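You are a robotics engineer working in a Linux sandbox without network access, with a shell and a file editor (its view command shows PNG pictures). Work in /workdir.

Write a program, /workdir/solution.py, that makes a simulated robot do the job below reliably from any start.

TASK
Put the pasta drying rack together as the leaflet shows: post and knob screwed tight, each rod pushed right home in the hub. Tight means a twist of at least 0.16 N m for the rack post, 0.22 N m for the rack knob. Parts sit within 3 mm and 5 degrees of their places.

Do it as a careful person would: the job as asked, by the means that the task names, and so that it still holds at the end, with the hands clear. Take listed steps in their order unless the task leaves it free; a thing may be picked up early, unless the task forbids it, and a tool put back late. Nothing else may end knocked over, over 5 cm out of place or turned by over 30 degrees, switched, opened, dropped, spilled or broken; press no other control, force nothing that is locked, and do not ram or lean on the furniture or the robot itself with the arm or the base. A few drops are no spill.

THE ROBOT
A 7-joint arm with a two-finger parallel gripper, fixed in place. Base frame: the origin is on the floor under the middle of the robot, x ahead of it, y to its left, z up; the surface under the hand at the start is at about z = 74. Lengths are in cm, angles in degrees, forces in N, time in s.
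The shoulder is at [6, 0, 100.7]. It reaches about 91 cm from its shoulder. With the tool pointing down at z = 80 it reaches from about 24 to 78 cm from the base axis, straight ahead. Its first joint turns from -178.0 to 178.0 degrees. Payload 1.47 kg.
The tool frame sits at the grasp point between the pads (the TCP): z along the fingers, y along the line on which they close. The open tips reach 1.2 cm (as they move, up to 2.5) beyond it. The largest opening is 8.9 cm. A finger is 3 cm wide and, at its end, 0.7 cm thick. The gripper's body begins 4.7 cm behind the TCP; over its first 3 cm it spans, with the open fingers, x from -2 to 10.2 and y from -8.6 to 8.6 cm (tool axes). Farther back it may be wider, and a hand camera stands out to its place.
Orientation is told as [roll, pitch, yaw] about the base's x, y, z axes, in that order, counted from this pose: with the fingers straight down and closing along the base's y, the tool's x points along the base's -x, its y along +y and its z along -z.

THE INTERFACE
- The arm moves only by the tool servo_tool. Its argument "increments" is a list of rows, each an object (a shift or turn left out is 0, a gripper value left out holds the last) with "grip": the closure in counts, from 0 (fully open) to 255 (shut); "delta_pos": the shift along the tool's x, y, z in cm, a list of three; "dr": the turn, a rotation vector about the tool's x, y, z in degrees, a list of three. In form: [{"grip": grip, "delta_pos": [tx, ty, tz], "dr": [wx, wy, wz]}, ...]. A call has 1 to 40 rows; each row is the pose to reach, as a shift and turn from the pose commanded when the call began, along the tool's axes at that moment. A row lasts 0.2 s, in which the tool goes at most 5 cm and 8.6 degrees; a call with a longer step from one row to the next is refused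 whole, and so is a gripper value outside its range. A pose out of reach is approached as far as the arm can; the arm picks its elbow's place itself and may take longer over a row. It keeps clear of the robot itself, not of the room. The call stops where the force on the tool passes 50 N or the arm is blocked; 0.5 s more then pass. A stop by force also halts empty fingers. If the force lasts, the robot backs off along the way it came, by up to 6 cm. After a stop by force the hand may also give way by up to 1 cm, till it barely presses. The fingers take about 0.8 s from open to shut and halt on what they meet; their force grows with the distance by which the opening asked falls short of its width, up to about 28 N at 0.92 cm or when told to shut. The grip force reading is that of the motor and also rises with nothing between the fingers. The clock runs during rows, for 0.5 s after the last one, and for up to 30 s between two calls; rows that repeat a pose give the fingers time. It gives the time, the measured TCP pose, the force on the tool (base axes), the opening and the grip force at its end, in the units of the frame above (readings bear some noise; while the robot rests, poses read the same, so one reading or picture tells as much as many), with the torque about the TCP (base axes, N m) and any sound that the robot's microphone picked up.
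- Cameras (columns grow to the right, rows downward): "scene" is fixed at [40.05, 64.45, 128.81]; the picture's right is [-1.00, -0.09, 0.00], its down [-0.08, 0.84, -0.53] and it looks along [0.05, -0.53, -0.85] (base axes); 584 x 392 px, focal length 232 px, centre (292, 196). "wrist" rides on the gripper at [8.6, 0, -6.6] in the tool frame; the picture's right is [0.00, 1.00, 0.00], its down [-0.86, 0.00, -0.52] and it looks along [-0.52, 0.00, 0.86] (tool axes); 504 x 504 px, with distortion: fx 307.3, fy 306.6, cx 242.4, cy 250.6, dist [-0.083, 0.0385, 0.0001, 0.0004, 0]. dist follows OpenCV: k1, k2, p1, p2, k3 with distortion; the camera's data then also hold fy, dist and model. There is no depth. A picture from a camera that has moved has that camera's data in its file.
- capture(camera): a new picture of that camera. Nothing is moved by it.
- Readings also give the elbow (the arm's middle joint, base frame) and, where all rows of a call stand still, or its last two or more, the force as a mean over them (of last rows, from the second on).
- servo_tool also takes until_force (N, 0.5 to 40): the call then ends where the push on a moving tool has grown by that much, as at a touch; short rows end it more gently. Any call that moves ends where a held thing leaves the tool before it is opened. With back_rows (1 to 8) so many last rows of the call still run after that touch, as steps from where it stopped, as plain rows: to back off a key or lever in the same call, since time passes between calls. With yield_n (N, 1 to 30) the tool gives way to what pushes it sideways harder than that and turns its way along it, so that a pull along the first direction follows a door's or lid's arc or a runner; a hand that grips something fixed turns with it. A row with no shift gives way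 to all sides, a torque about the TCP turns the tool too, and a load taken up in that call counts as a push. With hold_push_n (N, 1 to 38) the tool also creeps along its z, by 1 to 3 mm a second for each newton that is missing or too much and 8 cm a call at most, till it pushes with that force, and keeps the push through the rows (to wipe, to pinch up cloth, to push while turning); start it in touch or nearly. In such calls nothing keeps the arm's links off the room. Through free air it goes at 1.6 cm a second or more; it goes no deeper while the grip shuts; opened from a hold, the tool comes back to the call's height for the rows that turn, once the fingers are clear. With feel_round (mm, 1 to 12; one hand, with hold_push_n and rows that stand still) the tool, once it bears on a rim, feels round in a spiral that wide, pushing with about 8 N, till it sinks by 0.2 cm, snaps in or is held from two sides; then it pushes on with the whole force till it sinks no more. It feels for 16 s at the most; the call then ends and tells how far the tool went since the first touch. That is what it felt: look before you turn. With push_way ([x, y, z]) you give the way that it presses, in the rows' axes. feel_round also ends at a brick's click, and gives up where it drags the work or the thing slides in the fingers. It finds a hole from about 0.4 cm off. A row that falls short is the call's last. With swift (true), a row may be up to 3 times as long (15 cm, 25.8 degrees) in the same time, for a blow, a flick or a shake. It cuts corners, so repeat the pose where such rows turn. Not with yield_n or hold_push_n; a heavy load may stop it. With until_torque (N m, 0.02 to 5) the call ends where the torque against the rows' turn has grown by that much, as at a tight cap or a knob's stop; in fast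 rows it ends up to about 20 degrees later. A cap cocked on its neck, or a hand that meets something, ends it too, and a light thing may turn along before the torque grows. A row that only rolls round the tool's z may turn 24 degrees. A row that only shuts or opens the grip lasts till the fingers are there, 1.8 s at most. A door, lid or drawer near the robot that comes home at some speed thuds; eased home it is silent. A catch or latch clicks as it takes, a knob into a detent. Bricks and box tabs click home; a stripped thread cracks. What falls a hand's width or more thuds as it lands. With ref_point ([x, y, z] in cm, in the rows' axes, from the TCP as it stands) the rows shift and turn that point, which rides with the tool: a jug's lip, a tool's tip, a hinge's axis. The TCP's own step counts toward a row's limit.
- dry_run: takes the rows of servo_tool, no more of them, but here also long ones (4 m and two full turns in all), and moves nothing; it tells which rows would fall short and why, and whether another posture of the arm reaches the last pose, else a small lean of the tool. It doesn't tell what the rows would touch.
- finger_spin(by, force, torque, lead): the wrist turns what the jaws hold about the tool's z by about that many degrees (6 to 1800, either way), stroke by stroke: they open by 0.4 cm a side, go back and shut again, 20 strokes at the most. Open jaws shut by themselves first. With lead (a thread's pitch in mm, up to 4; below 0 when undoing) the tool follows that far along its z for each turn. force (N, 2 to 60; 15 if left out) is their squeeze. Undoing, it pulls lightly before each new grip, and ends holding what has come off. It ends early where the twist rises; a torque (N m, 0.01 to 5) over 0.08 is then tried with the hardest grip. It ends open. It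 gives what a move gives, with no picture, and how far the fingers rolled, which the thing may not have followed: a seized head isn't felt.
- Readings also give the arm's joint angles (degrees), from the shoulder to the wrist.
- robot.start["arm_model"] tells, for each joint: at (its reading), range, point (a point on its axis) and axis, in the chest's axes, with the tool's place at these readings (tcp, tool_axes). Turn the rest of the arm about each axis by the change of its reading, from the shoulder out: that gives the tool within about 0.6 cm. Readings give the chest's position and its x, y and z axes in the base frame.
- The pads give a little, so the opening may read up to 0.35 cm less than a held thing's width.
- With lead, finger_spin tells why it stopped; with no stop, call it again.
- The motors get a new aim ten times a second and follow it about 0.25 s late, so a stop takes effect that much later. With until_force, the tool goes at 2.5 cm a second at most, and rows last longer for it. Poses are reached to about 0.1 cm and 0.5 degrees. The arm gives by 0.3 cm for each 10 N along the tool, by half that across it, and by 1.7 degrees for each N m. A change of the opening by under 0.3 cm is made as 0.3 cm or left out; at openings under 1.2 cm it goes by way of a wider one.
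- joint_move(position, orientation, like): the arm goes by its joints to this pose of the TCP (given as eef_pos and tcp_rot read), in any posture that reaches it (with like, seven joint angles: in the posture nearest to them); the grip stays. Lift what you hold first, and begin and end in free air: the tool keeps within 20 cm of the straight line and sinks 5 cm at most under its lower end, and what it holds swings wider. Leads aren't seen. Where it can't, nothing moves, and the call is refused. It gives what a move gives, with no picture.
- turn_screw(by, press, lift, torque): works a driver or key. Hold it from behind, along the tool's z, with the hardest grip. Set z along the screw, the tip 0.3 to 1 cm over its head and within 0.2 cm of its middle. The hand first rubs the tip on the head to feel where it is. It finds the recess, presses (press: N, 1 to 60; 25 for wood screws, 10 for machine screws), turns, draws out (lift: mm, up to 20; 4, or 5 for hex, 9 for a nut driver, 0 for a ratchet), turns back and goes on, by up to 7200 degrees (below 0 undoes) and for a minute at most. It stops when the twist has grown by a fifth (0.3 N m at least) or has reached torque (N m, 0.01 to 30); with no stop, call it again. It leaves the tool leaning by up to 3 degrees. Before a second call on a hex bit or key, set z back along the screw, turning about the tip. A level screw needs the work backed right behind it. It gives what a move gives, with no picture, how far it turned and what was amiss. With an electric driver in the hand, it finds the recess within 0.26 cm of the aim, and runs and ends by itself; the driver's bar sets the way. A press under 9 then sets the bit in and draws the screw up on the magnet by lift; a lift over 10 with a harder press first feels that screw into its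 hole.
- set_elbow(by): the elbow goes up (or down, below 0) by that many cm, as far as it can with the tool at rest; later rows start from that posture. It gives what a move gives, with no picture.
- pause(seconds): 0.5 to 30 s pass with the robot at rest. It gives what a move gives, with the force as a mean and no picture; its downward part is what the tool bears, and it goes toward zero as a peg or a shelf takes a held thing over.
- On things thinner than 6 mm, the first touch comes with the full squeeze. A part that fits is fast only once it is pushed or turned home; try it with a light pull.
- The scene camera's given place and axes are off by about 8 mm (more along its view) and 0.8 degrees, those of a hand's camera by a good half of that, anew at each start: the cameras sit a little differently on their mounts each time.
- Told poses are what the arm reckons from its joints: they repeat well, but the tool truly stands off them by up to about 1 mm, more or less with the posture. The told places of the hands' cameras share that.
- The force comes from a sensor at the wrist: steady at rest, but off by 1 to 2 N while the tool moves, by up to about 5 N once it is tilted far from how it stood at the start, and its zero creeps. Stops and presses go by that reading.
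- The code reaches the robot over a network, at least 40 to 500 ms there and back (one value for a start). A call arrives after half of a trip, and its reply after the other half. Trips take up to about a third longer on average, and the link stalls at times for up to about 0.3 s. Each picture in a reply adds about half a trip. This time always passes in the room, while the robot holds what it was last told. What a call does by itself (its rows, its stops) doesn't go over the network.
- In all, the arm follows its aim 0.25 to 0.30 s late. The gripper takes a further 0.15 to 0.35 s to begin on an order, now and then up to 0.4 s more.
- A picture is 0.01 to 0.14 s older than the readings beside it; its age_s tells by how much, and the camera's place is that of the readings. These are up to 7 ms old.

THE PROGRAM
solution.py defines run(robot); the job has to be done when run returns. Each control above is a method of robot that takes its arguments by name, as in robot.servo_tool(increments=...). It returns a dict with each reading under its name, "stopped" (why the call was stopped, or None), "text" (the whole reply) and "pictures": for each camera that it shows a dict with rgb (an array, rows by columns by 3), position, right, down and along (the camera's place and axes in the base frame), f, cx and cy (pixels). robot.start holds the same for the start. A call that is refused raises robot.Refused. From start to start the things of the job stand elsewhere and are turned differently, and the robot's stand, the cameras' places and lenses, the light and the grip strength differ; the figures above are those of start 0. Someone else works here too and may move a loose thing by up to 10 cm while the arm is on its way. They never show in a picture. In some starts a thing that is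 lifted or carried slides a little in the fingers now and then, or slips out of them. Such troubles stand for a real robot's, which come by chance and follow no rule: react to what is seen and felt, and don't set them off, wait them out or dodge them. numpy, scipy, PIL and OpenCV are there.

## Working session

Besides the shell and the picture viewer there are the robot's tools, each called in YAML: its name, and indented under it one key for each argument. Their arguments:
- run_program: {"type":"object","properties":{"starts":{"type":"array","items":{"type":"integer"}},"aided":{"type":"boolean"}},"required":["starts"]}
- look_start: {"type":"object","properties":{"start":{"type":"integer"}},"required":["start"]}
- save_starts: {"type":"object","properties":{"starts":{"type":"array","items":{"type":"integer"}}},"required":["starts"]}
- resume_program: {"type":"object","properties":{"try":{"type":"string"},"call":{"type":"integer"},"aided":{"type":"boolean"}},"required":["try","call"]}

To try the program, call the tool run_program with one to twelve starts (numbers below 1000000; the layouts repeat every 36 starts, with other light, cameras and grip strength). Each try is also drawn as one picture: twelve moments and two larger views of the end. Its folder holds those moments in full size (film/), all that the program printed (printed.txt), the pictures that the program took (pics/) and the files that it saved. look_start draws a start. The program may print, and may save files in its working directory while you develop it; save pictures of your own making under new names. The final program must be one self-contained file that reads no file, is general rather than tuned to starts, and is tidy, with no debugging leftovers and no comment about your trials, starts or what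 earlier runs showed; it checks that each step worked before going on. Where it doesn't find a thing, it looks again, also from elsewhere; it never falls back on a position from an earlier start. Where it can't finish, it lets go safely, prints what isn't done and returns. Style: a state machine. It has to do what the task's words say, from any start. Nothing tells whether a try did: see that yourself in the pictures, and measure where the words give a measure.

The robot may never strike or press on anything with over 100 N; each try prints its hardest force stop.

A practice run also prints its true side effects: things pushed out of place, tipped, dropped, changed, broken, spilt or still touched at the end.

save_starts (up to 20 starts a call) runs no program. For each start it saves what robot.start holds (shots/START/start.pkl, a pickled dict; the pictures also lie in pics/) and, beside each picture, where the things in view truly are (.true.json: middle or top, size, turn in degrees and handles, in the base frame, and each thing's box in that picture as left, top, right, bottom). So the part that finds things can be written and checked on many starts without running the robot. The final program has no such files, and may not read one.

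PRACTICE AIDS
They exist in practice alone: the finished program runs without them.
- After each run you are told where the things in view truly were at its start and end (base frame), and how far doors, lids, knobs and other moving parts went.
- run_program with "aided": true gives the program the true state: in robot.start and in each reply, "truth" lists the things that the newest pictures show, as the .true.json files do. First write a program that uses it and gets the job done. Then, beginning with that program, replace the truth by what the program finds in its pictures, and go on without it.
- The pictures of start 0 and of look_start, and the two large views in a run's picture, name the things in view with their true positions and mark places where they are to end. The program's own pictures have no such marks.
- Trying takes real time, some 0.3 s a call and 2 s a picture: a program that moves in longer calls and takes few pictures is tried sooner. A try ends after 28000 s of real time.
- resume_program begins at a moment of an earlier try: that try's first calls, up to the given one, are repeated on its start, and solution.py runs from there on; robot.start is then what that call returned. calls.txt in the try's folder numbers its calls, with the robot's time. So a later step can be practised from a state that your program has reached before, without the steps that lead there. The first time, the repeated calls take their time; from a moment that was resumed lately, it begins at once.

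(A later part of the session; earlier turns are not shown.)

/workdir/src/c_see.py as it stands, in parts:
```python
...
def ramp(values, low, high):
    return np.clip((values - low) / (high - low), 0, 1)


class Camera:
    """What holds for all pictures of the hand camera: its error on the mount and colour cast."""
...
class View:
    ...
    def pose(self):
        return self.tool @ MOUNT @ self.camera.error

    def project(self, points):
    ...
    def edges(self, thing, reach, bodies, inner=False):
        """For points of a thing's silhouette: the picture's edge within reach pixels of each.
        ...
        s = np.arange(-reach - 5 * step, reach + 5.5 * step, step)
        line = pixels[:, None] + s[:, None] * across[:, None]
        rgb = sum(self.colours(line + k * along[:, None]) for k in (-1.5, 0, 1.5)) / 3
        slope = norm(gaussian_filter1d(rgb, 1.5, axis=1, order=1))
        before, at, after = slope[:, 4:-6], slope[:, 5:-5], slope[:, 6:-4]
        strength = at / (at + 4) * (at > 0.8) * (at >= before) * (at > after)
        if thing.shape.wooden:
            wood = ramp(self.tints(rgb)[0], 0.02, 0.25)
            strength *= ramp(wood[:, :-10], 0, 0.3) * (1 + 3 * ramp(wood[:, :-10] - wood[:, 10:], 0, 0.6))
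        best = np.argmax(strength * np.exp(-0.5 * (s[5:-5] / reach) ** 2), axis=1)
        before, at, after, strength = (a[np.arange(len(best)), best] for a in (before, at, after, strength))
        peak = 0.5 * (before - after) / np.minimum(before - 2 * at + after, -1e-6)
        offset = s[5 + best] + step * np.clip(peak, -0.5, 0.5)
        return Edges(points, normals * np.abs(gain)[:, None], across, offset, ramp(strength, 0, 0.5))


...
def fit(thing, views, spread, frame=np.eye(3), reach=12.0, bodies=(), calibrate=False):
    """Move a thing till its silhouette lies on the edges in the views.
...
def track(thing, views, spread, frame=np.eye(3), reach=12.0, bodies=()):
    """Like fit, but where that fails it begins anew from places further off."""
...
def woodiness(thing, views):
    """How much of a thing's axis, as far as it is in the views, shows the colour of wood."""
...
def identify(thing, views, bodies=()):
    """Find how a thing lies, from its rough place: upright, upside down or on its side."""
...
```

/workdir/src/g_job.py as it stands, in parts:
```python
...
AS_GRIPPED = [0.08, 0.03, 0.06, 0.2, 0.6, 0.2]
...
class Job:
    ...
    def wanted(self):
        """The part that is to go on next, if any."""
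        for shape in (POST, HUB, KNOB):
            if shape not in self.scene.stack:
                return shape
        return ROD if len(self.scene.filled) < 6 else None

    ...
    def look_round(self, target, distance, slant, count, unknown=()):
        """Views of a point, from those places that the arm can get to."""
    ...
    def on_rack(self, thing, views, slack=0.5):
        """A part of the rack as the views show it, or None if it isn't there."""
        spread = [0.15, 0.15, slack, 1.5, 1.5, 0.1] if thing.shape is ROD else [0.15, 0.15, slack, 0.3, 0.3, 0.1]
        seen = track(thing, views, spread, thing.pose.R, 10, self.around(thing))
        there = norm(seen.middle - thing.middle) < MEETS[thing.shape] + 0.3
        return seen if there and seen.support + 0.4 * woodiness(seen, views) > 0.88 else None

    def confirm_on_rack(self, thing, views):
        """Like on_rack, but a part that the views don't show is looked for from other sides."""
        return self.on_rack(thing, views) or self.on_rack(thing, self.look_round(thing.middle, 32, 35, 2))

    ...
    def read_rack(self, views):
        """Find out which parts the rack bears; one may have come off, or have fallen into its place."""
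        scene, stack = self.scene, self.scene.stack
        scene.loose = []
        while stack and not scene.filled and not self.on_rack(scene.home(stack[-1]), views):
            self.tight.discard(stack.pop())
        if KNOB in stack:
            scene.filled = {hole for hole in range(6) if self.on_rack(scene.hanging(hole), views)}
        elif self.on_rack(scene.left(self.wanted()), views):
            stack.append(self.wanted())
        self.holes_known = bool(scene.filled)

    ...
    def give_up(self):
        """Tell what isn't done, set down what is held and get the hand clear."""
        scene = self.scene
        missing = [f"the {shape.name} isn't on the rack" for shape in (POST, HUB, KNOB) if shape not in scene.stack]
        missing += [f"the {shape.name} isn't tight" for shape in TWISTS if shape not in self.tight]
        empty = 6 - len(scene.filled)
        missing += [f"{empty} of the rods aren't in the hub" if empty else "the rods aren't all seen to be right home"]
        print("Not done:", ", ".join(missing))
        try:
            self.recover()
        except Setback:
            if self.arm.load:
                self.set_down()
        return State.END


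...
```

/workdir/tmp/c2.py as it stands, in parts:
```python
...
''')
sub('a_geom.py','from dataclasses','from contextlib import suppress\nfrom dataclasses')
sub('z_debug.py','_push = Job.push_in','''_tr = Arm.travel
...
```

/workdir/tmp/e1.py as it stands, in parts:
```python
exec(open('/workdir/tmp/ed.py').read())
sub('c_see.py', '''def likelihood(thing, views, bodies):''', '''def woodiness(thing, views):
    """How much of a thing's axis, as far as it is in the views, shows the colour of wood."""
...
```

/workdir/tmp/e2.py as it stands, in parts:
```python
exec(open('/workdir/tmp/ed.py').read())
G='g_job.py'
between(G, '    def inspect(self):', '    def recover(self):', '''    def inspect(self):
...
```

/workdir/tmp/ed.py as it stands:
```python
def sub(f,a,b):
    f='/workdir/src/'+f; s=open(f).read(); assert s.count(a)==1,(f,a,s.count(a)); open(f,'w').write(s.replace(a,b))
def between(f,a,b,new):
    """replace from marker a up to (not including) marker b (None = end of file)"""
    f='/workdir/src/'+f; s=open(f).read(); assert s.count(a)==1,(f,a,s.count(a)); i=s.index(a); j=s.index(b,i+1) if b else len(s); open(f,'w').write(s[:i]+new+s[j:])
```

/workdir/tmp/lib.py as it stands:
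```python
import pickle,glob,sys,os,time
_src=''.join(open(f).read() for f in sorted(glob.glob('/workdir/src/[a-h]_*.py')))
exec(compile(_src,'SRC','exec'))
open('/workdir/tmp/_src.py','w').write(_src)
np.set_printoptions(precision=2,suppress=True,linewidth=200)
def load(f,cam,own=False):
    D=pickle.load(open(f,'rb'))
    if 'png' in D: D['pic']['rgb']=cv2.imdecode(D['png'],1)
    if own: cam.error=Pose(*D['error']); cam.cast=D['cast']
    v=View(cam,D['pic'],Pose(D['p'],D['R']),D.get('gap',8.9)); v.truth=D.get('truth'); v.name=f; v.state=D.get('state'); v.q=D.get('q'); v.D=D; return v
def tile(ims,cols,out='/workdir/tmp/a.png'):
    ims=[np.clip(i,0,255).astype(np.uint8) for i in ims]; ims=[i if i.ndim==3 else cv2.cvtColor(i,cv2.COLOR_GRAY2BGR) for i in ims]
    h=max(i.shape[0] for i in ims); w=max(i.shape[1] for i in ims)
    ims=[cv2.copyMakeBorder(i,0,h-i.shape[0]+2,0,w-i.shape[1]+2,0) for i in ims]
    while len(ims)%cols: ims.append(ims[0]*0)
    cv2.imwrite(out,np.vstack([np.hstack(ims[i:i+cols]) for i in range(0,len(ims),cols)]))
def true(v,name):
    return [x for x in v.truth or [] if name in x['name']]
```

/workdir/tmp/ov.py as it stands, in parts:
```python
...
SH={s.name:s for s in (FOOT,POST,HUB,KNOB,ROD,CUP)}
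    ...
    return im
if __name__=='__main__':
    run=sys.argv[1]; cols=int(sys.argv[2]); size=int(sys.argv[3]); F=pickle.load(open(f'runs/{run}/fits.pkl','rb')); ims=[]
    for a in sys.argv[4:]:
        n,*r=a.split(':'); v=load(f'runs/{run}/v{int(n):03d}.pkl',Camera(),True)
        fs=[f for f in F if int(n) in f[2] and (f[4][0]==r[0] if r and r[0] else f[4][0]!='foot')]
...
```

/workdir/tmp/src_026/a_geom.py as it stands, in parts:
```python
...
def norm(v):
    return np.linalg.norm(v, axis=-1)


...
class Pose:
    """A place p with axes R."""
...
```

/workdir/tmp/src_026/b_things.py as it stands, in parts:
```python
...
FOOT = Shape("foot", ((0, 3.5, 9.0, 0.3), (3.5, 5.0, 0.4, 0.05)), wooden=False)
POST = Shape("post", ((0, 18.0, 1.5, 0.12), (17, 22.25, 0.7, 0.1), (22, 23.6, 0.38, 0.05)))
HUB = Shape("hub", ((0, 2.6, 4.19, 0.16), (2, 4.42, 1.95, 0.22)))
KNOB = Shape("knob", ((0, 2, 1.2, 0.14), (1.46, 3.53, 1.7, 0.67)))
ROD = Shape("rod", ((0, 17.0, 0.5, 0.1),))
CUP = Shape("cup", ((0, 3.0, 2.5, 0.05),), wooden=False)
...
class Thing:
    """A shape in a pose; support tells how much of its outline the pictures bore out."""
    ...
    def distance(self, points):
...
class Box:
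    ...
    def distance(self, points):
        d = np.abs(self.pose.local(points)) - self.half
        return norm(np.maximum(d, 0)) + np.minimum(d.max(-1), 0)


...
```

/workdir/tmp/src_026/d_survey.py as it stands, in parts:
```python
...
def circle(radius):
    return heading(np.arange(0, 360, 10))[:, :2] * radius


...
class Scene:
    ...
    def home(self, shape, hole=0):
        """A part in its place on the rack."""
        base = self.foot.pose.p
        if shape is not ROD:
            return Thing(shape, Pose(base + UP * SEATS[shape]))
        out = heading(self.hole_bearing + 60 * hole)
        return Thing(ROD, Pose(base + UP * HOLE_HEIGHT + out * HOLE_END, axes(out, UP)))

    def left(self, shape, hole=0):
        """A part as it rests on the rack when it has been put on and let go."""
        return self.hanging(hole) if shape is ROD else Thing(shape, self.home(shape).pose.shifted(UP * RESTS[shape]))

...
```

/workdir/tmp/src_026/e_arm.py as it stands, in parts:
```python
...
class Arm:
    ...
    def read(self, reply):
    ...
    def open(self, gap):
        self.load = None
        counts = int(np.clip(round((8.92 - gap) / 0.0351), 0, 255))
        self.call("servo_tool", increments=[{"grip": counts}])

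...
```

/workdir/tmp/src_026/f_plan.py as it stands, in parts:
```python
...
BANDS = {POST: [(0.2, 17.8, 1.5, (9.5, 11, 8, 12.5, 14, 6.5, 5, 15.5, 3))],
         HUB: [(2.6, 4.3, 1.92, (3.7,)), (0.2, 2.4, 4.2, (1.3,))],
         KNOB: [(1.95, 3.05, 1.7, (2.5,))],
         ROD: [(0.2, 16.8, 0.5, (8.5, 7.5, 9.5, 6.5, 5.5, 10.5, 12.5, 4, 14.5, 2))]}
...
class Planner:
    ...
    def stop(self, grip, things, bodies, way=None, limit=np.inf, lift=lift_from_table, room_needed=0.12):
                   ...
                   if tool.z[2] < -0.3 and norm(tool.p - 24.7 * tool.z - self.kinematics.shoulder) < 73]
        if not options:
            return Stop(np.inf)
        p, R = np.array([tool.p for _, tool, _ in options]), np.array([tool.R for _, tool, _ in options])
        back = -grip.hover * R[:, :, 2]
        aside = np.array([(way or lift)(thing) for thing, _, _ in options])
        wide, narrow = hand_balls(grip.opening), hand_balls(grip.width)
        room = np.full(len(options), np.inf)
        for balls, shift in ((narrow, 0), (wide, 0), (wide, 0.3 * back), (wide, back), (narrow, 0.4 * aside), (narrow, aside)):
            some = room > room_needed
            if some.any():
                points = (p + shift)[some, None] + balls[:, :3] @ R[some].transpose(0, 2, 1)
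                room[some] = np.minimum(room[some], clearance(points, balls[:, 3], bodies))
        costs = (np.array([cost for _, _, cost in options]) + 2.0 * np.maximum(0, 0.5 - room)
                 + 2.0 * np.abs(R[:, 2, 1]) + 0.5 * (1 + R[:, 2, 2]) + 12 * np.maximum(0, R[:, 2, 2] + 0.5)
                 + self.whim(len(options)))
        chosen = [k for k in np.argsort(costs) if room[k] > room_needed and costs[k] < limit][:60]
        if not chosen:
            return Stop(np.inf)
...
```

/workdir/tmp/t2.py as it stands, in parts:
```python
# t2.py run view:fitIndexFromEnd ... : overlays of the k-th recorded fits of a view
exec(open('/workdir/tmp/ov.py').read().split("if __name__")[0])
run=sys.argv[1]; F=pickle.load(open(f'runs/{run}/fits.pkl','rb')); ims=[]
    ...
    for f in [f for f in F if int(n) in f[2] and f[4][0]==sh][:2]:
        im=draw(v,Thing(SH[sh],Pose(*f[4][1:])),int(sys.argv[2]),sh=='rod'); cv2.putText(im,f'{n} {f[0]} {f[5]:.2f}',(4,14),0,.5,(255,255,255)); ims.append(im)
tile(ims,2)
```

```bash
cd /workdir && grep -v "jm \[" runs/028_start108/printed.txt | cut -c1-130 | awk '/^PICK call 260/{f=1} /^MOUNT call 390/{f=0} f' | grep -v "fit foot\|fit post\|fit hub\|identify rod\|track post\|track hub\|track knob" | awk '/^SURVEY/{s=1} /^LOCATE/{s=0} !s' | head -70
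```

```text
PICK call 260 t=724 cpu=33
    track rod v73 s0.82 [51.04 52.33 76.55] tilt 89.7 az 29.1 err [ 0.04  0.03 -0.05] tilt 90 yaw 119
    fit rod v74 s0.71 [51.05 52.35 76.54] tilt 89.7 az 29.1 err [ 0.05  0.05 -0.06] tilt 90 yaw 119
    fit rod v75 s0.53 [51.03 52.42 81.58] tilt 89.8 az 29.3 err [ 0.03  0.02 -0.02] tilt 90 yaw 119
    track rod v75 s0.47 [51.   52.44 82.07] tilt 86.5 az 29.3 err [0.   0.04 0.47] tilt 90 yaw 119
    track rod v75 s0.48 [52.57 53.32 82.  ] tilt 77.6 az 29.6 err [1.57 0.92 0.4 ] tilt 90 yaw 119
    track rod v75 s0.51 [51.23 52.51 81.59] tilt 102.8 az 29.2 err [ 0.23  0.11 -0.01] tilt 90 yaw 119
    track rod v75 s0.44 [49.82 51.78 80.35] tilt 62.3 az 29.5 err [-1.18 -0.62 -1.25] tilt 90 yaw 119
    track rod v75 s0.48 [50.96 52.31 81.4 ] tilt 119.2 az 29.2 err [-0.04 -0.09 -0.2 ] tilt 90 yaw 119
    track rod v75 s0.51 [50.68 52.24 80.75] tilt 33.9 az 29.4 err [-0.32 -0.16 -0.85] tilt 90 yaw 119
    track rod v75 s0.53 [50.34 51.96 82.21] tilt 136.6 az 29.1 err [-0.66 -0.44  0.61] tilt 90 yaw 119
PICK: the rod isn't seen clearly in the fingers
RECOVER call 269 t=743 cpu=35
    #271 [51.03, 52.35, 77.86] F [0.1, 0.2, 0.2] gap 0.92 ["stopped in row 28: touch 
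LOCATE call 286 t=777 cpu=44
    plan mount grip [-1.64  0.    8.5 ] lean -90 open 2.6 cost 0.2 0.2 1.0 [49 56  0 51  0 74 19] [  36  -12    0  121   -5   75 -
PICK call 290 t=792 cpu=46
    track rod v84 s0.85 [51.01 52.41 76.25] tilt 91.4 az 29.1 err [ 0.01  0.01 -0.35] tilt 90 yaw 119
    fit rod v85 s0.63 [51.02 52.46 76.26] tilt 91.5 az 29.0 err [ 0.02  0.06 -0.34] tilt 90 yaw 119
    fit rod v86 s0.52 [51.01 52.39 81.33] tilt 91.6 az 28.8 err [ 0.01 -0.01 -0.27] tilt 90 yaw 119
    track rod v86 s0.66 [52.61 53.26 81.32] tilt 94.9 az 28.8 err [ 1.61  0.86 -0.28] tilt 90 yaw 119
      load moved [ 1.87 -0.03 -0.57] 3.5 deg
MOUNT call 299 t=811 cpu=46
    fit rod v87 s0.39 [37.09 22.39 99.93] tilt 93.4 az 175.7 err [-1.81 -0.01 -0.27] tilt 89 yaw -98
    track rod v87 s0.68 [34.84 22.58 99.96] tilt 88.2 az 175.1 err [-4.06  0.18 -0.24] tilt 89 yaw -98
MOUNT: the rod has slid too far in the fingers
RECOVER call 303 t=821 cpu=47
    #305 [51.15, 52.49, 78.07] F [0.2, 0.3, 1.2] gap 0.96 ["stopped in row 26: touch 
LOCATE call 320 t=860 cpu=57
    plan mount grip [-1.64  0.    8.5 ] lean -90 open 2.6 cost 0.4 0.2 1.2 [49 53  0 57  0 70 20] [  39   -8    0  117   -9   80 -
PICK call 324 t=878 cpu=58
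    track rod v96 s0.91 [50.99 52.46 76.5 ] tilt 90.0 az 29.1 err [-0.01  0.06 -0.1 ] tilt 90 yaw 119
    fit rod v97 s0.90 [51.01 52.49 76.5 ] tilt 90.0 az 29.1 err [ 0.01  0.09 -0.1 ] tilt 90 yaw 119
    fit rod v98 s0.90 [51.   52.57 81.51] tilt 90.1 az 29.3 err [-0.    0.07 -0.09] tilt 90 yaw 119
      load moved [ 0.03 -0.04 -0.03] 0.1 deg
MOUNT call 332 t=895 cpu=58
    fit rod v99 s0.51 [38.93 22.27 99.88] tilt 90.0 az 175.5 err [-0.07 -0.13 -0.02] tilt 90 yaw -95
    track rod v99 s0.52 [38.93 22.28 99.91] tilt 89.9 az 175.4 err [-0.07 -0.12  0.01] tilt 90 yaw -95
    track rod v99 s0.51 [ 38.69  22.37 100.05] tilt 79.6 az 172.9 err [-0.31 -0.03  0.15] tilt 90 yaw -95
    track rod v99 s0.55 [37.   22.4  99.84] tilt 96.8 az 177.3 err [-2.    0.   -0.06] tilt 90 yaw -95
    track rod v99 s0.41 [38.09 22.3  99.49] tilt 63.0 az 169.1 err [-0.91 -0.1  -0.41] tilt 90 yaw -95
    track rod v99 s0.41 [ 38.28  22.34 100.08] tilt 106.8 az 179.8 err [-0.72 -0.06  0.18] tilt 90 yaw -95
    track rod v99 s0.38 [39.08 22.28 99.7 ] tilt 46.3 az 163.3 err [ 0.08 -0.12 -0.2 ] tilt 90 yaw -95
    track rod v99 s0.28 [38.43 22.19 99.35] tilt 134.3 az -172.5 err [-0.57 -0.21 -0.55] tilt 90 yaw -95
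MOUNT: the rod isn't seen clearly in the fingers
RECOVER call 336 t=906 cpu=60
    #339 [51.03, 52.52, 78.15] F [-0.1, 0.1, 0.7] gap 0.96 ["stopped in row 29: touch 
LOCATE call 354 t=946 cpu=67
    plan mount grip [-1.94  0.    9.5 ] lean -90 open 2.6 cost 0.9 0.1 1.1 [49 57  0 50  0 73 20] [  37  -13    0  122   -4   76 -
PICK call 359 t=962 cpu=68
    track rod v108 s0.97 [50.99 52.61 76.51] tilt 89.7 az 29.0 err [-0.01  0.11 -0.09] tilt 90 yaw 119
    fit rod v109 s0.83 [50.98 52.58 76.52] tilt 89.7 az 29.0 err [-0.02  0.08 -0.08] tilt 90 yaw 119
    fit rod v110 s0.74 [50.98 52.63 81.47] tilt 89.8 az 29.5 err [-0.02  0.03 -0.03] tilt 90 yaw 119
    track rod v110 s0.67 [50.98 52.64 81.6 ] tilt 90.7 az 29.5 err [-0.02  0.04  0.1 ] tilt 90 yaw 119
      load moved [-0.02 -0.04 -0.04] 0.2 deg
MOUNT call 367 t=979 cpu=68
    fit rod v111 s0.74 [38.79 22.3  99.88] tilt 89.6 az 175.2 err [-0.01 -0.1  -0.02] tilt 90 yaw -96
    track rod v111 s0.67 [38.78 22.3  99.91] tilt 89.6 az 175.2 err [-0.02 -0.1   0.01] tilt 90 yaw -96
      load moved [ 0.02 -0.01 -0.03] 0.2 deg
    fit rod v112 s0.87 [39.6  22.37 96.86] tilt 90.4 az 175.7 err [-0.   -0.13 -0.04] tilt 90 yaw -93
      load moved [ 0.01 -0.   -0.01] 0.1 deg
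    #374 [42.05, 22.33, 98.77] F [-1.2, -1.1, 0.0] gap 0.96 ["stopped in row 37: touch 
    pushed rod short 0.00
    track rod v113 s0.95 [42.87 21.99 96.61] tilt 92.1 az 175.5 err [-0.03 -0.01 -0.09] tilt 92 yaw -90
LOCATE call 377 t=1004 cpu=69
    plan mount grip [-1.34  0.    8.5 ] lean -90 open 2.6 cost 0.0 0.2 0.0 [53 59  0 47  0 74 24] [ 31  35   0  60   0  84 -25]
PICK call 382 t=1015 cpu=70
    track rod v116 s0.95 [49.02 55.95 76.54] tilt 90.0 az 29.1 err [ 0.02  0.05 -0.06] tilt 90 yaw 119
    fit rod v117 s0.95 [49.01 55.95 76.53] tilt 89.9 az 29.1 err [ 0.01  0.05 -0.07] tilt 90 yaw 119
    fit rod v118 s0.78 [48.98 55.94 81.49] tilt 90.0 az 29.3 err [-0.02  0.04 -0.01] tilt 90 yaw 119
```

```bash
cd /workdir && cat > tmp/t3.py <<'E'
# t3.py run size view:shape ... : first recorded fit of each view, with unborne edge points in red
exec(open('/workdir/tmp/ov.py').read().split("if __name__")[0])
run=sys.argv[1]; F=pickle.load(open(f'runs/{run}/fits.pkl','rb')); ims=[]; S=int(sys.argv[2])
for a in sys.argv[3:]:
    n,sh=a.split(':'); v=load(f'runs/{run}/v{int(n):03d}.pkl',Camera(),True)
    f=[f for f in F if int(n) in f[2] and f[4][0]==sh][0]; t=Thing(SH[sh],Pose(*f[4][1:]))
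    e=v.edges(t,3,[]); k=S/504
    im=cv2.resize(v.rgb[...,::-1].copy(),(S,S),interpolation=cv2.INTER_CUBIC)
    for p,a_,o,w in zip(v.project(e.points),e.across,e.offset,e.weight):
        c=(0,255,0) if w>.3 and abs(o)<1 else (0,0,255) if w>.3 else (255,0,0)
        p=(p+.5+a_*6)*k; cv2.circle(im,(int(p[0]),int(p[1])),1,c,-1)
    cv2.putText(im,f'{n} {f[0]} {f[5]:.2f}',(4,14),0,.5,(255,255,255)); ims.append(im[:,S//4:3*S//4])
tile(ims,len(ims))
E
python3 tmp/t3.py 028_start108 800 75:rod 86:rod 99:rod 98:rod
```

```text
(no output)
```

View /workdir/tmp/a.png

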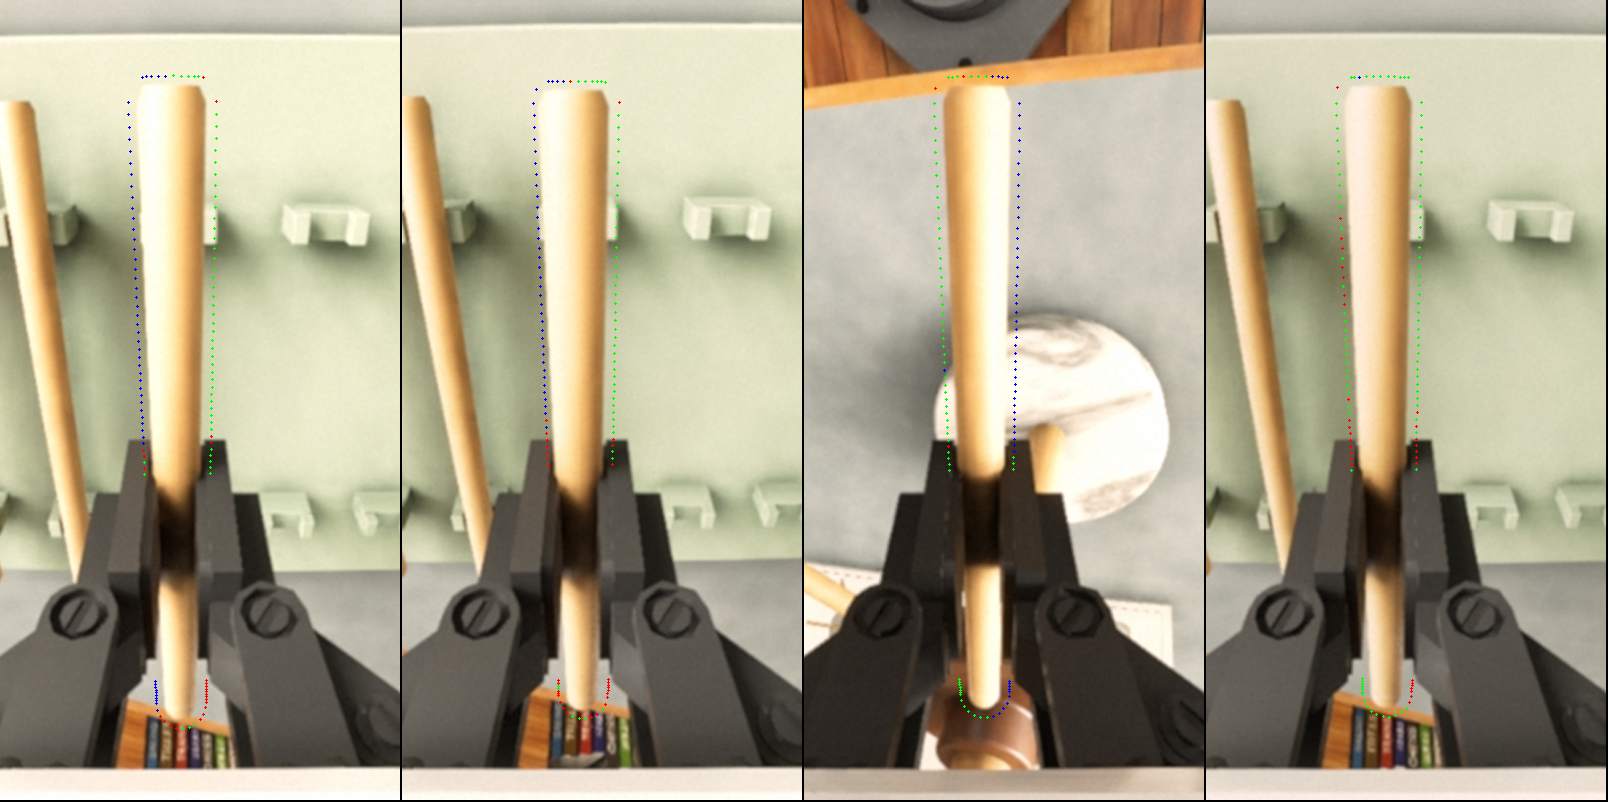

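```bash
cd /workdir && cat > tmp/gl.py <<'E'
# replay recorded fits with the present source; prints support and error statistics
exec(open('/workdir/tmp/lib.py').read())
from multiprocessing import Pool
NM={'post': 'rack post', 'hub': 'rack hub', 'knob': 'rack knob', 'rod': 'drying rod'}
SH={s.name:s for s in (FOOT,POST,HUB,KNOB,ROD,CUP)}
def one(d):
    rows=[]
    F=pickle.load(open(d+'/fits.pkl','rb')); C={}
    def V(n):
        if n not in C: C[n]=load(f'{d}/v{n:03d}.pkl',Camera(),True)
        return C[n]
    done=set()
    for f in F:
        if f[3][0] not in NM: continue
        g=Thing(SH[f[3][0]],Pose(*f[3][1:])); vs=[V(n) for n in f[2]]; v=vs[0]
        held=len(vs)==1 and g.distance(v.tool([0,0,1.5]))<1.3 and any(abs(v.gap-2*b[2]+.1)<.3 for b in BANDS[g.shape])
        tr=[x for v_ in vs for x in v_.truth or [] if x['name']==NM[g.shape.name]]
        if held and f[0]=='fit' and f[2][0] not in done:
            done.add(f[2][0]); kind='held'; t=fit(g,vs,AS_GRIPPED,v.tool.R,6)
        elif f[0]=='identify' and f[1]=='LOCATE': kind='locate'; t=identify(g,vs)
        elif f[0]=='track' and f[1]=='PICK' and v.gap>2*BANDS[g.shape][0][2]+.5 and not held: kind='pick'; t=track(g,vs,[1,1,.08,.7,.7,5])
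        elif f[0]=='track' and f[1]=='SURVEY' and min([norm(g.middle-x['centre']) for x in tr]+[99])>1.5:
            kind='absent'; t=track(g,vs,[.15,.15,.5,1.5,1.5,.1] if g.shape is ROD else [.15,.15,.5,.3,.3,.1],g.pose.R,10); t.support+=.4*woodiness(t,vs)
        else: continue
        e=min([norm(t.middle-x['centre']) for x in tr]+[99]); e0=min([norm(g.middle-x['centre']) for x in tr]+[99])
        if kind!='absent' and e0>1: continue
        rows.append((kind,g.shape.name,t.support,e,d,f[2][0]))
    return rows
ds=[d for d in sorted(glob.glob('runs/02[4678]_start*')) if os.path.exists(d+'/fits.pkl')]
rows=sum(Pool(os.cpu_count()).map(one,ds),[])
pickle.dump(rows,open(f'tmp/gl_{sys.argv[1]}.pkl','wb'))
for k in sorted({r[:2] for r in rows}):
    s=np.array([r[2] for r in rows if r[:2]==k]); e=np.array([r[3] for r in rows if r[:2]==k])
    if k[0]=='absent': print(k,len(s),'top',np.sort(s)[-5:])
    else: print(k,len(s),'support min',np.sort(s)[:3],'pct 2,10,50',np.percentile(s,[2,10,50]),'err pct 50,90,98,100',np.percentile(e,[50,90,98,100]))
E
nproc; time python3 tmp/gl.py before
cat > tmp/e3.py <<'E'
exec(open('/workdir/tmp/ed.py').read())
sub('c_see.py','''            strength *= ramp(wood[:, :-10], 0, 0.3) * (1 + 3 * ramp(wood[:, :-10] - wood[:, 10:], 0, 0.6))
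''','''            wood_or_glare = np.maximum(ramp(wood, 0, 0.3), ramp(rgb[..., 0], 235, 250))
            strength *= wood_or_glare[:, :-10] * (1 + 3 * ramp(wood[:, :-10] - wood[:, 10:], 0, 0.6))
''')
E
python3 tmp/e3.py; python3 tmp/gl.py after
```

```text
2
('absent', 'hub') 5 top [0.34 0.44 0.48 0.55 0.6 ]
('absent', 'knob') 8 top [0.7  0.74 0.81 0.9  0.92]
('absent', 'post') 41 top [0.41 0.42 0.45 0.46 0.59]
('absent', 'rod') 97 top [0.56 0.56 0.56 0.59 0.64]
('held', 'hub') 112 support min [0.65 0.69 0.69] pct 2,10,50 [0.7  0.75 0.82] err pct 50,90,98,100 [0.09 0.15 0.21 0.36]
('held', 'knob') 148 support min [0.44 0.54 0.56] pct 2,10,50 [0.57 0.72 0.91] err pct 50,90,98,100 [0.13 0.21 0.27 0.31]
('held', 'post') 130 support min [0.67 0.69 0.76] pct 2,10,50 [0.77 0.87 0.96] err pct 50,90,98,100 [0.12 0.29 0.5  0.58]
('held', 'rod') 697 support min [0.51 0.52 0.53] pct 2,10,50 [0.74 0.84 0.93] err pct 50,90,98,100 [0.09 0.19 0.58 0.72]
('locate', 'hub') 46 support min [0.69 0.72 0.76] pct 2,10,50 [0.72 0.77 0.83] err pct 50,90,98,100 [0.08 0.13 0.17 0.2 ]
('locate', 'knob') 58 support min [0.86 0.87 0.9 ] pct 2,10,50 [0.87 0.9  0.95] err pct 50,90,98,100 [0.13 0.17 0.21 0.23]
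('locate', 'post') 45 support min [0.71 0.73 0.75] pct 2,10,50 [0.73 0.76 0.83] err pct 50,90,98,100 [0.09 0.18 0.21 0.22]
('locate', 'rod') 241 support min [0.58 0.62 0.69] pct 2,10,50 [0.69 0.77 0.88] err pct 50,90,98,100 [0.09 0.17 0.24 0.37]
('pick', 'hub') 45 support min [0.56 0.72 0.75] pct 2,10,50 [0.7  0.78 0.85] err pct 50,90,98,100 [0.09 0.19 0.23 0.34]
('pick', 'knob') 59 support min [0.7  0.83 0.86] pct 2,10,50 [0.83 0.9  0.95] err pct 50,90,98,100 [0.12 0.2  0.23 0.24]
('pick', 'post') 45 support min [0.78 0.79 0.81] pct 2,10,50 [0.79 0.83 0.94] err pct 50,90,98,100 [0.09 0.18 0.2  0.22]
('pick', 'rod') 233 support min [0.7  0.74 0.77] pct 2,10,50 [0.79 0.83 0.97] err pct 50,90,98,100 [0.1  0.17 0.24 0.35]
('absent', 'hub') 5 top [0.34 0.48 0.51 0.54 0.55]
('absent', 'knob') 8 top [0.7  0.74 0.77 0.9  0.92]
('absent', 'post') 41 top [0.41 0.47 0.47 0.49 0.59]
('absent', 'rod') 97 top [0.55 0.56 0.56 0.59 0.64]
('held', 'hub') 112 support min [0.65 0.69 0.69] pct 2,10,50 [0.7  0.77 0.82] err pct 50,90,98,100 [0.09 0.15 0.21 0.36]
('held', 'knob') 148 support min [0.44 0.54 0.56] pct 2,10,50 [0.57 0.72 0.91] err pct 50,90,98,100 [0.13 0.21 0.27 0.31]
('held', 'post') 130 support min [0.67 0.69 0.76] pct 2,10,50 [0.77 0.87 0.96] err pct 50,90,98,100 [0.12 0.29 0.5  0.58]
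('held', 'rod') 697 support min [0.71 0.72 0.73] pct 2,10,50 [0.78 0.85 0.93] err pct 50,90,98,100 [0.09 0.19 0.58 0.72]
('locate', 'hub') 46 support min [0.69 0.76 0.77] pct 2,10,50 [0.76 0.77 0.83] err pct 50,90,98,100 [0.08 0.13 0.17 0.2 ]
('locate', 'knob') 58 support min [0.86 0.87 0.9 ] pct 2,10,50 [0.87 0.9  0.95] err pct 50,90,98,100 [0.13 0.17 0.21 0.23]
('locate', 'post') 45 support min [0.71 0.75 0.75] pct 2,10,50 [0.75 0.78 0.83] err pct 50,90,98,100 [0.09 0.18 0.21 0.22]
('locate', 'rod') 241 support min [0.62 0.71 0.72] pct 2,10,50 [0.72 0.78 0.88] err pct 50,90,98,100 [0.09 0.17 0.23 0.27]
('pick', 'hub') 45 support min [0.56 0.72 0.75] pct 2,10,50 [0.7  0.78 0.85] err pct 50,90,98,100 [0.09 0.19 0.23 0.34]
('pick', 'knob') 59 support min [0.7  0.86 0.87] pct 2,10,50 [0.86 0.91 0.95] err pct 50,90,98,100 [0.12 0.2  0.23 0.24]
('pick', 'post') 45 support min [0.78 0.79 0.81] pct 2,10,50 [0.79 0.83 0.94] err pct 50,90,98,100 [0.09 0.18 0.2  0.22]
('pick', 'rod') 233 support min [0.7  0.77 0.77] pct 2,10,50 [0.79 0.9  0.97] err pct 50,90,98,100 [0.1  0.17 0.24 0.35]
real	2m2.512s
user	3m28.361s
sys	0m5.341s
```

```bash
cd /workdir && cat > tmp/e4.py <<'E'
exec(open('/workdir/tmp/ed.py').read())
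G='g_job.py'
sub(G,'''        while stack and not scene.filled and not self.on_rack(scene.home(stack[-1]), views):
''','''        while stack and not scene.filled and not self.confirm_on_rack(scene.home(stack[-1]), views):
''')
sub(G,'''        elif self.on_rack(scene.left(self.wanted()), views):
            stack.append(self.wanted())
''','''        else:
            part = scene.left(self.wanted())
            if self.on_rack(part, views) and self.on_rack(part, self.look_round(part.middle, 32, 35, 2, [part])):
                stack.append(part.shape)
''')
E
python3 tmp/e4.py; cat src/[a-h]_*.py > tmp/final.py; awk 'length>118{print FILENAME": "FNR": "length}' src/[a-h]_*.py; python3 -m pyflakes tmp/final.py 2>&1 | head; python3 -m pycodestyle --max-line-length=120 tmp/final.py 2>&1 | head
python3 - <<'E'
import ast,re
s=open('/workdir/tmp/final.py').read(); t=ast.parse(s)
names=set()
for n in ast.walk(t):
    if isinstance(n,(ast.FunctionDef,ast.ClassDef)): names.add(n.name)
    if isinstance(n,ast.Assign):
        for x in ast.walk(n):
            if isinstance(x,ast.Name) and isinstance(x.ctx,ast.Store) and x.id.isupper(): names.add(x.id)
            if isinstance(x,ast.Attribute) and isinstance(x.ctx,ast.Store): names.add(x.attr)
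    if isinstance(n,(ast.Import,ast.ImportFrom)): names|={a.asname or a.name for a in n.names}
print([n for n in names if len(re.findall(r'\b'+re.escape(n)+r'\b',s))<2])
E
head -5 tmp/final.py
```

```text
src/f_plan.py: 123: 127
src/g_job.py: 478: 119
python3.13: No module named pyflakes
python3.13: No module named pycodestyle
['put_aside', 'find_holes', 'push_home', '__post_init__', 'inspect', 'draw_foot_near', 'locate', '__matmul__', 'tighten', 'take_stock', '__call__', 'give_up']
from collections import Counter
from contextlib import suppress
from dataclasses import dataclass
from enum import Enum, auto
from functools import cache
```

```bash
cd /workdir && cat > tmp/e5.py <<'E'
exec(open('/workdir/tmp/ed.py').read())
sub('a_geom.py','''from collections import Counter
''','''"""Puts the pasta drying rack together: the post on the foot, then the hub, the knob and six rods.

The hand camera finds the things, and each is measured by fitting the outline of its shape to the
pictures. Job is the state machine. A step that doesn't work raises Setback, after which the hand
is freed, the table is surveyed anew and the work goes on from what is then seen.

Lengths are in cm, angles in degrees, and places in the base frame unless said otherwise.
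"""
from collections import Counter
''')
sub('f_plan.py','''        for balls, shift in ((narrow, 0), (wide, 0), (wide, 0.3 * back), (wide, back), (narrow, 0.4 * aside), (narrow, aside)):
''','''        for balls, shift in ((narrow, 0), (wide, 0), (wide, 0.3 * back), (wide, back),
                             (narrow, 0.4 * aside), (narrow, aside)):
''')
sub('g_job.py','''        empty = 6 - len(scene.filled)
        missing += [f"{empty} of the rods aren't in the hub" if empty else "the rods aren't all seen to be right home"]
''','''        empty = 6 - len(scene.filled)
        missing += [f"{empty} of the hub's holes are empty" if empty else "the rods aren't all seen to be home"]
''')
E
python3 tmp/e5.py; cat src/[a-h]_*.py > tmp/final.py; awk 'length>118' tmp/final.py; grep -n -B3 '^TABLE = \|^MOUNT = \|^def rectangle\|^class Setback\|^HOVER\|^class State' tmp/final.py | cut -c1-60; tmp/build.sh; cp -r src tmp/src_029
```

```text
191-        return np.concatenate([forearm, hand], 1), np.r_
192-
193-
194:TABLE = 74.0
--
364-    return gap
365-
366-
367:MOUNT = Pose([8.62, 0, -6.55], axes([-0.517, 0, 0.856], 
--
605-    return (peak + near @ share / share.sum()) * 0.5, fl
606-
607-
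608:def rectangle(x0, x1, half_width):
--
806-            self.loose += sorted(found, key=lambda thing
807-
808-
809:class Setback(Exception):
--
969-        raise NoWay("the arm doesn't get where it should
970-
971-
972:HOVER = 7.0
--
1193-        return [(poses[k], q[k]) for k in sorted(chosen
1194-
1195-
1196:class State(Enum):
1778 solution.py
```

run_program:
  starts: [112,113,114,115,116,117,118,119,120,121,122,123]
  aided: true

```text
start 112: the program ran to its end; ended at 797 s after 321 calls; force stops 0; side effects: none; picture: runs/029_start112/film.png
truly, at the start (base frame, cm): marble foot middle [57.8, 19.4, 76.5], turned -66.0 degrees; rack hub middle [54.5, -20.8, 77.1], turned -174.0 degrees; drying rod middle [48.4, 58.6, 76.6], turned 115.0 degrees; drying rod middle [50.1, 55.0, 76.6], turned 115.0 degrees; drying rod middle [51.7, 51.4, 76.6], turned 115.0 degrees; drying rod middle [53.4, 47.7, 76.6], turned 115.0 degrees; drying rod middle [55.1, 44.1, 76.6], turned 115.0 degrees; drying rod middle [56.8, 40.5, 76.6], turned 115.0 degrees; rack post middle [65.0, -11.1, 76.4], turned -28.0 degrees; rack knob middle [39.5, -14.7, 76.7], turned -106.0 degrees
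truly, at the end (base frame, cm): marble foot middle [57.8, 19.4, 76.5], turned -66.0 degrees; rack hub middle [57.7, 19.4, 97.8], turned -127.0 degrees; drying rod middle [54.0, 28.6, 96.6], turned -149.0 degrees; drying rod middle [64.0, 27.1, 96.6], turned 149.0 degrees; drying rod middle [47.9, 20.5, 96.6], turned -87.0 degrees; drying rod middle [67.6, 18.2, 96.7], turned 87.0 degrees; drying rod middle [51.7, 11.5, 96.6], turned -29.0 degrees; drying rod middle [61.5, 10.2, 96.6], turned 31.0 degrees; rack post middle [57.8, 19.4, 89.4], turned -63.0 degrees; rack knob middle [57.8, 19.4, 101.8], turned -72.0 degrees
                                                                                                                                                                                                                                                                                                                                                                                                                                                                                                                                                                                                                                                                                                                                                                                                                                                                                                                                                                                                                                                                                                                                                                                                                                                                                                                                                                                                                                                                                                                                                                                                                                                                                                                                                                                                                                       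                                                                                                                                                                                                                                                                                                                                                                                                                                                                                                                                                                                                                                                                                                                 
END setbacks 0 stack 3 rods 6 t=796 cpu=36

start 113: the program ran to its end; ended at 900 s after 374 calls; force stops 0; side effects: none; picture: runs/029_start113/film.png
truly, at the start (base frame, cm): marble foot middle [63.6, 1.5, 76.5], turned 7.0 degrees; rack hub middle [50.4, -16.3, 77.1], turned 42.0 degrees; drying rod middle [50.8, 50.7, 76.6], turned 85.0 degrees; drying rod middle [50.5, 46.7, 76.6], turned 85.0 degrees; drying rod middle [50.1, 42.7, 76.6], turned 85.0 degrees; drying rod middle [49.8, 38.7, 76.6], turned 85.0 degrees; drying rod middle [49.5, 34.8, 76.6], turned 85.0 degrees; drying rod middle [49.1, 30.8, 76.6], turned 85.0 degrees; rack post middle [64.0, -10.4, 75.5], turned 69.0 degrees; rack knob middle [40.3, -26.7, 76.7], turned 56.0 degrees; hub board middle [51.2, -22.0, 75.9], turned -89.0 degrees
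truly, at the end (base frame, cm): marble foot middle [68.6, 2.3, 76.5], turned 8.0 degrees; rack hub middle [68.7, 2.3, 97.8], turned 58.0 degrees; drying rod middle [64.0, 11.0, 96.6], turned -143.0 degrees; drying rod middle [73.9, 10.7, 96.7], turned -46.0 degrees; drying rod middle [58.8, 2.3, 96.6], turned -87.0 degrees; drying rod middle [63.4, -6.1, 96.6], turned -23.0 degrees; drying rod middle [78.6, 1.8, 96.6], turned 96.0 degrees; drying rod middle [73.6, -6.3, 96.6], turned 39.0 degrees; rack post middle [68.6, 2.3, 89.4], turned 4.0 degrees; rack knob middle [68.6, 2.3, 101.8], turned 92.0 degrees; pasta rack leaflet middle [89.6, 3.2, 87.3], turned -93.0 degrees
                                                                                                                                                                                                                                                                                                                                                                                                                                                                                                                                                                                                                                                                                                                                                                                                                                                                                                                                                                                                                                                                                                                                                                                                                                                                                                                                                                                                                                                                                                                                                                                                                                                                                                                                                                                 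                                                                                                                                                                                                                                                                                                                                                                                                                                                                                                                                                                                                                                                                                                                                                                       
END setbacks 1 stack 3 rods 6 t=900 cpu=65

start 114: the program ran to its end; ended at 850 s after 335 calls; force stops 0; side effects: none; picture: runs/029_start114/film.png
truly, at the start (base frame, cm): marble foot middle [41.5, 9.4, 76.5], turned -64.0 degrees; rack hub middle [56.9, -27.1, 77.0], turned 128.0 degrees; drying rod middle [46.2, 51.8, 76.6], turned 73.0 degrees; drying rod middle [45.0, 48.0, 76.6], turned 73.0 degrees; drying rod middle [43.8, 44.2, 76.6], turned 73.0 degrees; drying rod middle [42.6, 40.4, 76.6], turned 73.0 degrees; drying rod middle [41.5, 36.6, 76.6], turned 73.0 degrees; drying rod middle [40.3, 32.7, 76.6], turned 73.0 degrees; rack post middle [63.3, -8.5, 75.5], turned -10.0 degrees; rack knob middle [37.4, -16.3, 76.7], turned -97.0 degrees; rod board middle [43.3, 42.4, 75.3], turned -107.0 degrees
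truly, at the end (base frame, cm): marble foot middle [41.5, 9.4, 76.5], turned -64.0 degrees; rack hub middle [41.5, 9.4, 97.8], turned -141.0 degrees; drying rod middle [40.0, 19.2, 96.6], turned -162.0 degrees; drying rod middle [49.2, 15.6, 96.6], turned 137.0 degrees; drying rod middle [32.2, 12.9, 96.7], turned -107.0 degrees; drying rod middle [50.7, 5.9, 96.6], turned 78.0 degrees; drying rod middle [33.6, 3.4, 96.6], turned 118.0 degrees; drying rod middle [43.1, -0.4, 96.6], turned 18.0 degrees; rack post middle [41.5, 9.4, 89.4], turned 87.0 degrees; rack knob middle [41.5, 9.4, 101.8], turned -61.0 degrees
                                                                                                                                                                                                                                                                                                                                                                                                                                                                                                                                                                                                                                                                                                                                                                                                                                                                                                                                                                                                                                                                                                                                                                                                                                                                                                                                                                                                                                                                                                                                                                                                                                                                                                                                                                                                                                             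                                                                                                                                                                                                                                                                                                                                                                                                                                                                                                                                                                                                                                                                                                           
END setbacks 0 stack 3 rods 6 t=849 cpu=41

start 115: the program ran to its end; ended at 1059 s after 509 calls; force stops 0; side effects: none; picture: runs/029_start115/film.png
truly, at the start (base frame, cm): marble foot middle [59.5, 16.1, 76.5], turned 85.0 degrees; rack hub middle [55.2, -17.5, 77.1], turned -30.0 degrees; drying rod middle [48.8, 55.3, 76.6], turned 116.0 degrees; drying rod middle [50.6, 51.7, 76.6], turned 116.0 degrees; drying rod middle [52.4, 48.1, 76.6], turned 116.0 degrees; drying rod middle [54.2, 44.5, 76.6], turned 116.0 degrees; drying rod middle [55.9, 40.9, 76.6], turned 116.0 degrees; drying rod middle [57.7, 37.4, 76.6], turned 116.0 degrees; rack post middle [71.4, -14.0, 75.5], turned -7.0 degrees; rack knob middle [43.2, -13.7, 75.8], turned -109.0 degrees; rod board middle [53.2, 46.4, 75.3], turned -64.0 degrees
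truly, at the end (base frame, cm): marble foot middle [59.5, 16.1, 76.5], turned 86.0 degrees; rack hub middle [59.6, 16.1, 97.8], turned -6.0 degrees; drying rod middle [55.8, 25.2, 96.6], turned -149.0 degrees; drying rod middle [65.7, 23.9, 96.6], turned 151.0 degrees; drying rod middle [49.7, 17.1, 96.7], turned -93.0 degrees; drying rod middle [69.4, 14.8, 96.7], turned 84.0 degrees; drying rod middle [53.5, 8.2, 96.6], turned -30.0 degrees; drying rod middle [63.4, 6.9, 96.6], turned 30.0 degrees; rack post middle [59.5, 16.1, 89.4], turned 170.0 degrees; rack knob middle [59.5, 16.1, 101.8], turned 91.0 degrees
                                                                                                                                                                                                                                                                                                                                                                                                                                                                                                                                                                                                                                                                                                                                                                                                                                                                                                                                                                                                                                                                                                                                                                                                                                                                                                                                                                                                                                                                                                                                                                                                                                                                                                                                                                                                                                             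                                                                                                                                                                                                                                                                                                                                                                                                                                                                                                                                                                                                                                                                                                          
END setbacks 2 stack 3 rods 6 t=1059 cpu=66

start 116: the program ran to its end; ended at 845 s after 343 calls; force stops 0; side effects: none; picture: runs/029_start116/film.png
truly, at the start (base frame, cm): marble foot middle [59.2, 15.4, 76.5], turned 37.0 degrees; rack hub middle [57.0, -14.4, 77.1], turned 35.0 degrees; drying rod middle [59.7, 56.1, 76.6], turned 65.0 degrees; drying rod middle [58.0, 52.4, 76.6], turned 65.0 degrees; drying rod middle [56.3, 48.8, 76.6], turned 65.0 degrees; drying rod middle [54.6, 45.2, 76.6], turned 65.0 degrees; drying rod middle [52.9, 41.6, 76.6], turned 65.0 degrees; drying rod middle [51.2, 38.0, 76.6], turned 65.0 degrees; rack post middle [76.3, -13.9, 75.5], turned 0.0 degrees; rack knob middle [41.3, -20.3, 75.6], turned -64.0 degrees
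truly, at the end (base frame, cm): marble foot middle [59.2, 15.4, 76.5], turned 37.0 degrees; rack hub middle [59.2, 15.4, 97.8], turned 63.0 degrees; drying rod middle [63.6, 24.3, 96.7], turned -36.0 degrees; drying rod middle [53.8, 23.7, 96.6], turned -138.0 degrees; drying rod middle [49.4, 14.6, 96.6], turned -83.0 degrees; drying rod middle [69.1, 15.9, 96.7], turned 95.0 degrees; drying rod middle [55.0, 6.4, 96.6], turned -17.0 degrees; drying rod middle [64.8, 7.2, 96.6], turned 43.0 degrees; rack post middle [59.2, 15.4, 89.4], turned 112.0 degrees; rack knob middle [59.2, 15.4, 101.8], turned 84.0 degrees
                                                                                                                                                                                                                                                                                                                                                                                                                                                                                                                                                                                                                                                                                                                                                                                                                                                                                                                                                                                                                                                                                                                                                                                                                                                                                                                                                                                                                                                                                                                                                                                                                                                                                                                                                                                                                                             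                                                                                                                                                                                                                                                                                                                                                                                                                                                                                                                                                                                                                                                                                                           
END setbacks 0 stack 3 rods 6 t=845 cpu=41

start 117: the program ran to its end; ended at 783 s after 331 calls; force stops 0; side effects: none; picture: runs/029_start117/film.png
truly, at the start (base frame, cm): marble foot middle [60.7, 12.7, 76.5], turned -44.0 degrees; rack hub middle [59.3, -14.7, 77.1], turned -51.0 degrees; drying rod middle [45.5, 50.7, 76.6], turned 113.0 degrees; drying rod middle [47.1, 47.0, 76.6], turned 113.0 degrees; drying rod middle [48.6, 43.3, 76.6], turned 113.0 degrees; drying rod middle [50.1, 39.6, 76.6], turned 113.0 degrees; drying rod middle [51.7, 35.9, 76.6], turned 113.0 degrees; drying rod middle [53.2, 32.2, 76.6], turned 113.0 degrees; rack post middle [80.4, -26.1, 75.5], turned -30.0 degrees; rack knob middle [47.9, -12.3, 76.7], turned 130.0 degrees; hub board middle [54.5, -18.1, 75.9], turned -104.0 degrees
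truly, at the end (base frame, cm): marble foot middle [60.7, 12.7, 76.5], turned -44.0 degrees; rack hub middle [60.6, 12.7, 97.8], turned -19.0 degrees; drying rod middle [58.9, 22.6, 96.6], turned -162.0 degrees; drying rod middle [51.3, 16.0, 96.6], turned -101.0 degrees; drying rod middle [68.0, 19.3, 96.7], turned -58.0 degrees; drying rod middle [53.0, 6.4, 96.6], turned -42.0 degrees; drying rod middle [70.1, 9.6, 96.7], turned 77.0 degrees; drying rod middle [62.4, 2.9, 96.6], turned 19.0 degrees; rack post middle [60.7, 12.7, 89.4], turned -17.0 degrees; rack knob middle [60.7, 12.7, 101.8], turned 164.0 degrees
                                                                                                                                                                                                                                                                                                                                                                                                                                                                                                                                                                                                                                                                                                                                                                                                                                                                                                                                                                                                                                                                                                                                                                                                                                                                                                                                                                                                                                                                                                                                                                                                                                                                                                                                                                                                                                          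                                                                                                                                                                                                                                                                                                                                                                                                                                                                                                                                                                                                                                                                                                              
END setbacks 0 stack 3 rods 6 t=783 cpu=35

start 118: the program ran to its end; ended at 743 s after 319 calls; force stops 0; side effects: none; picture: runs/029_start118/film.png
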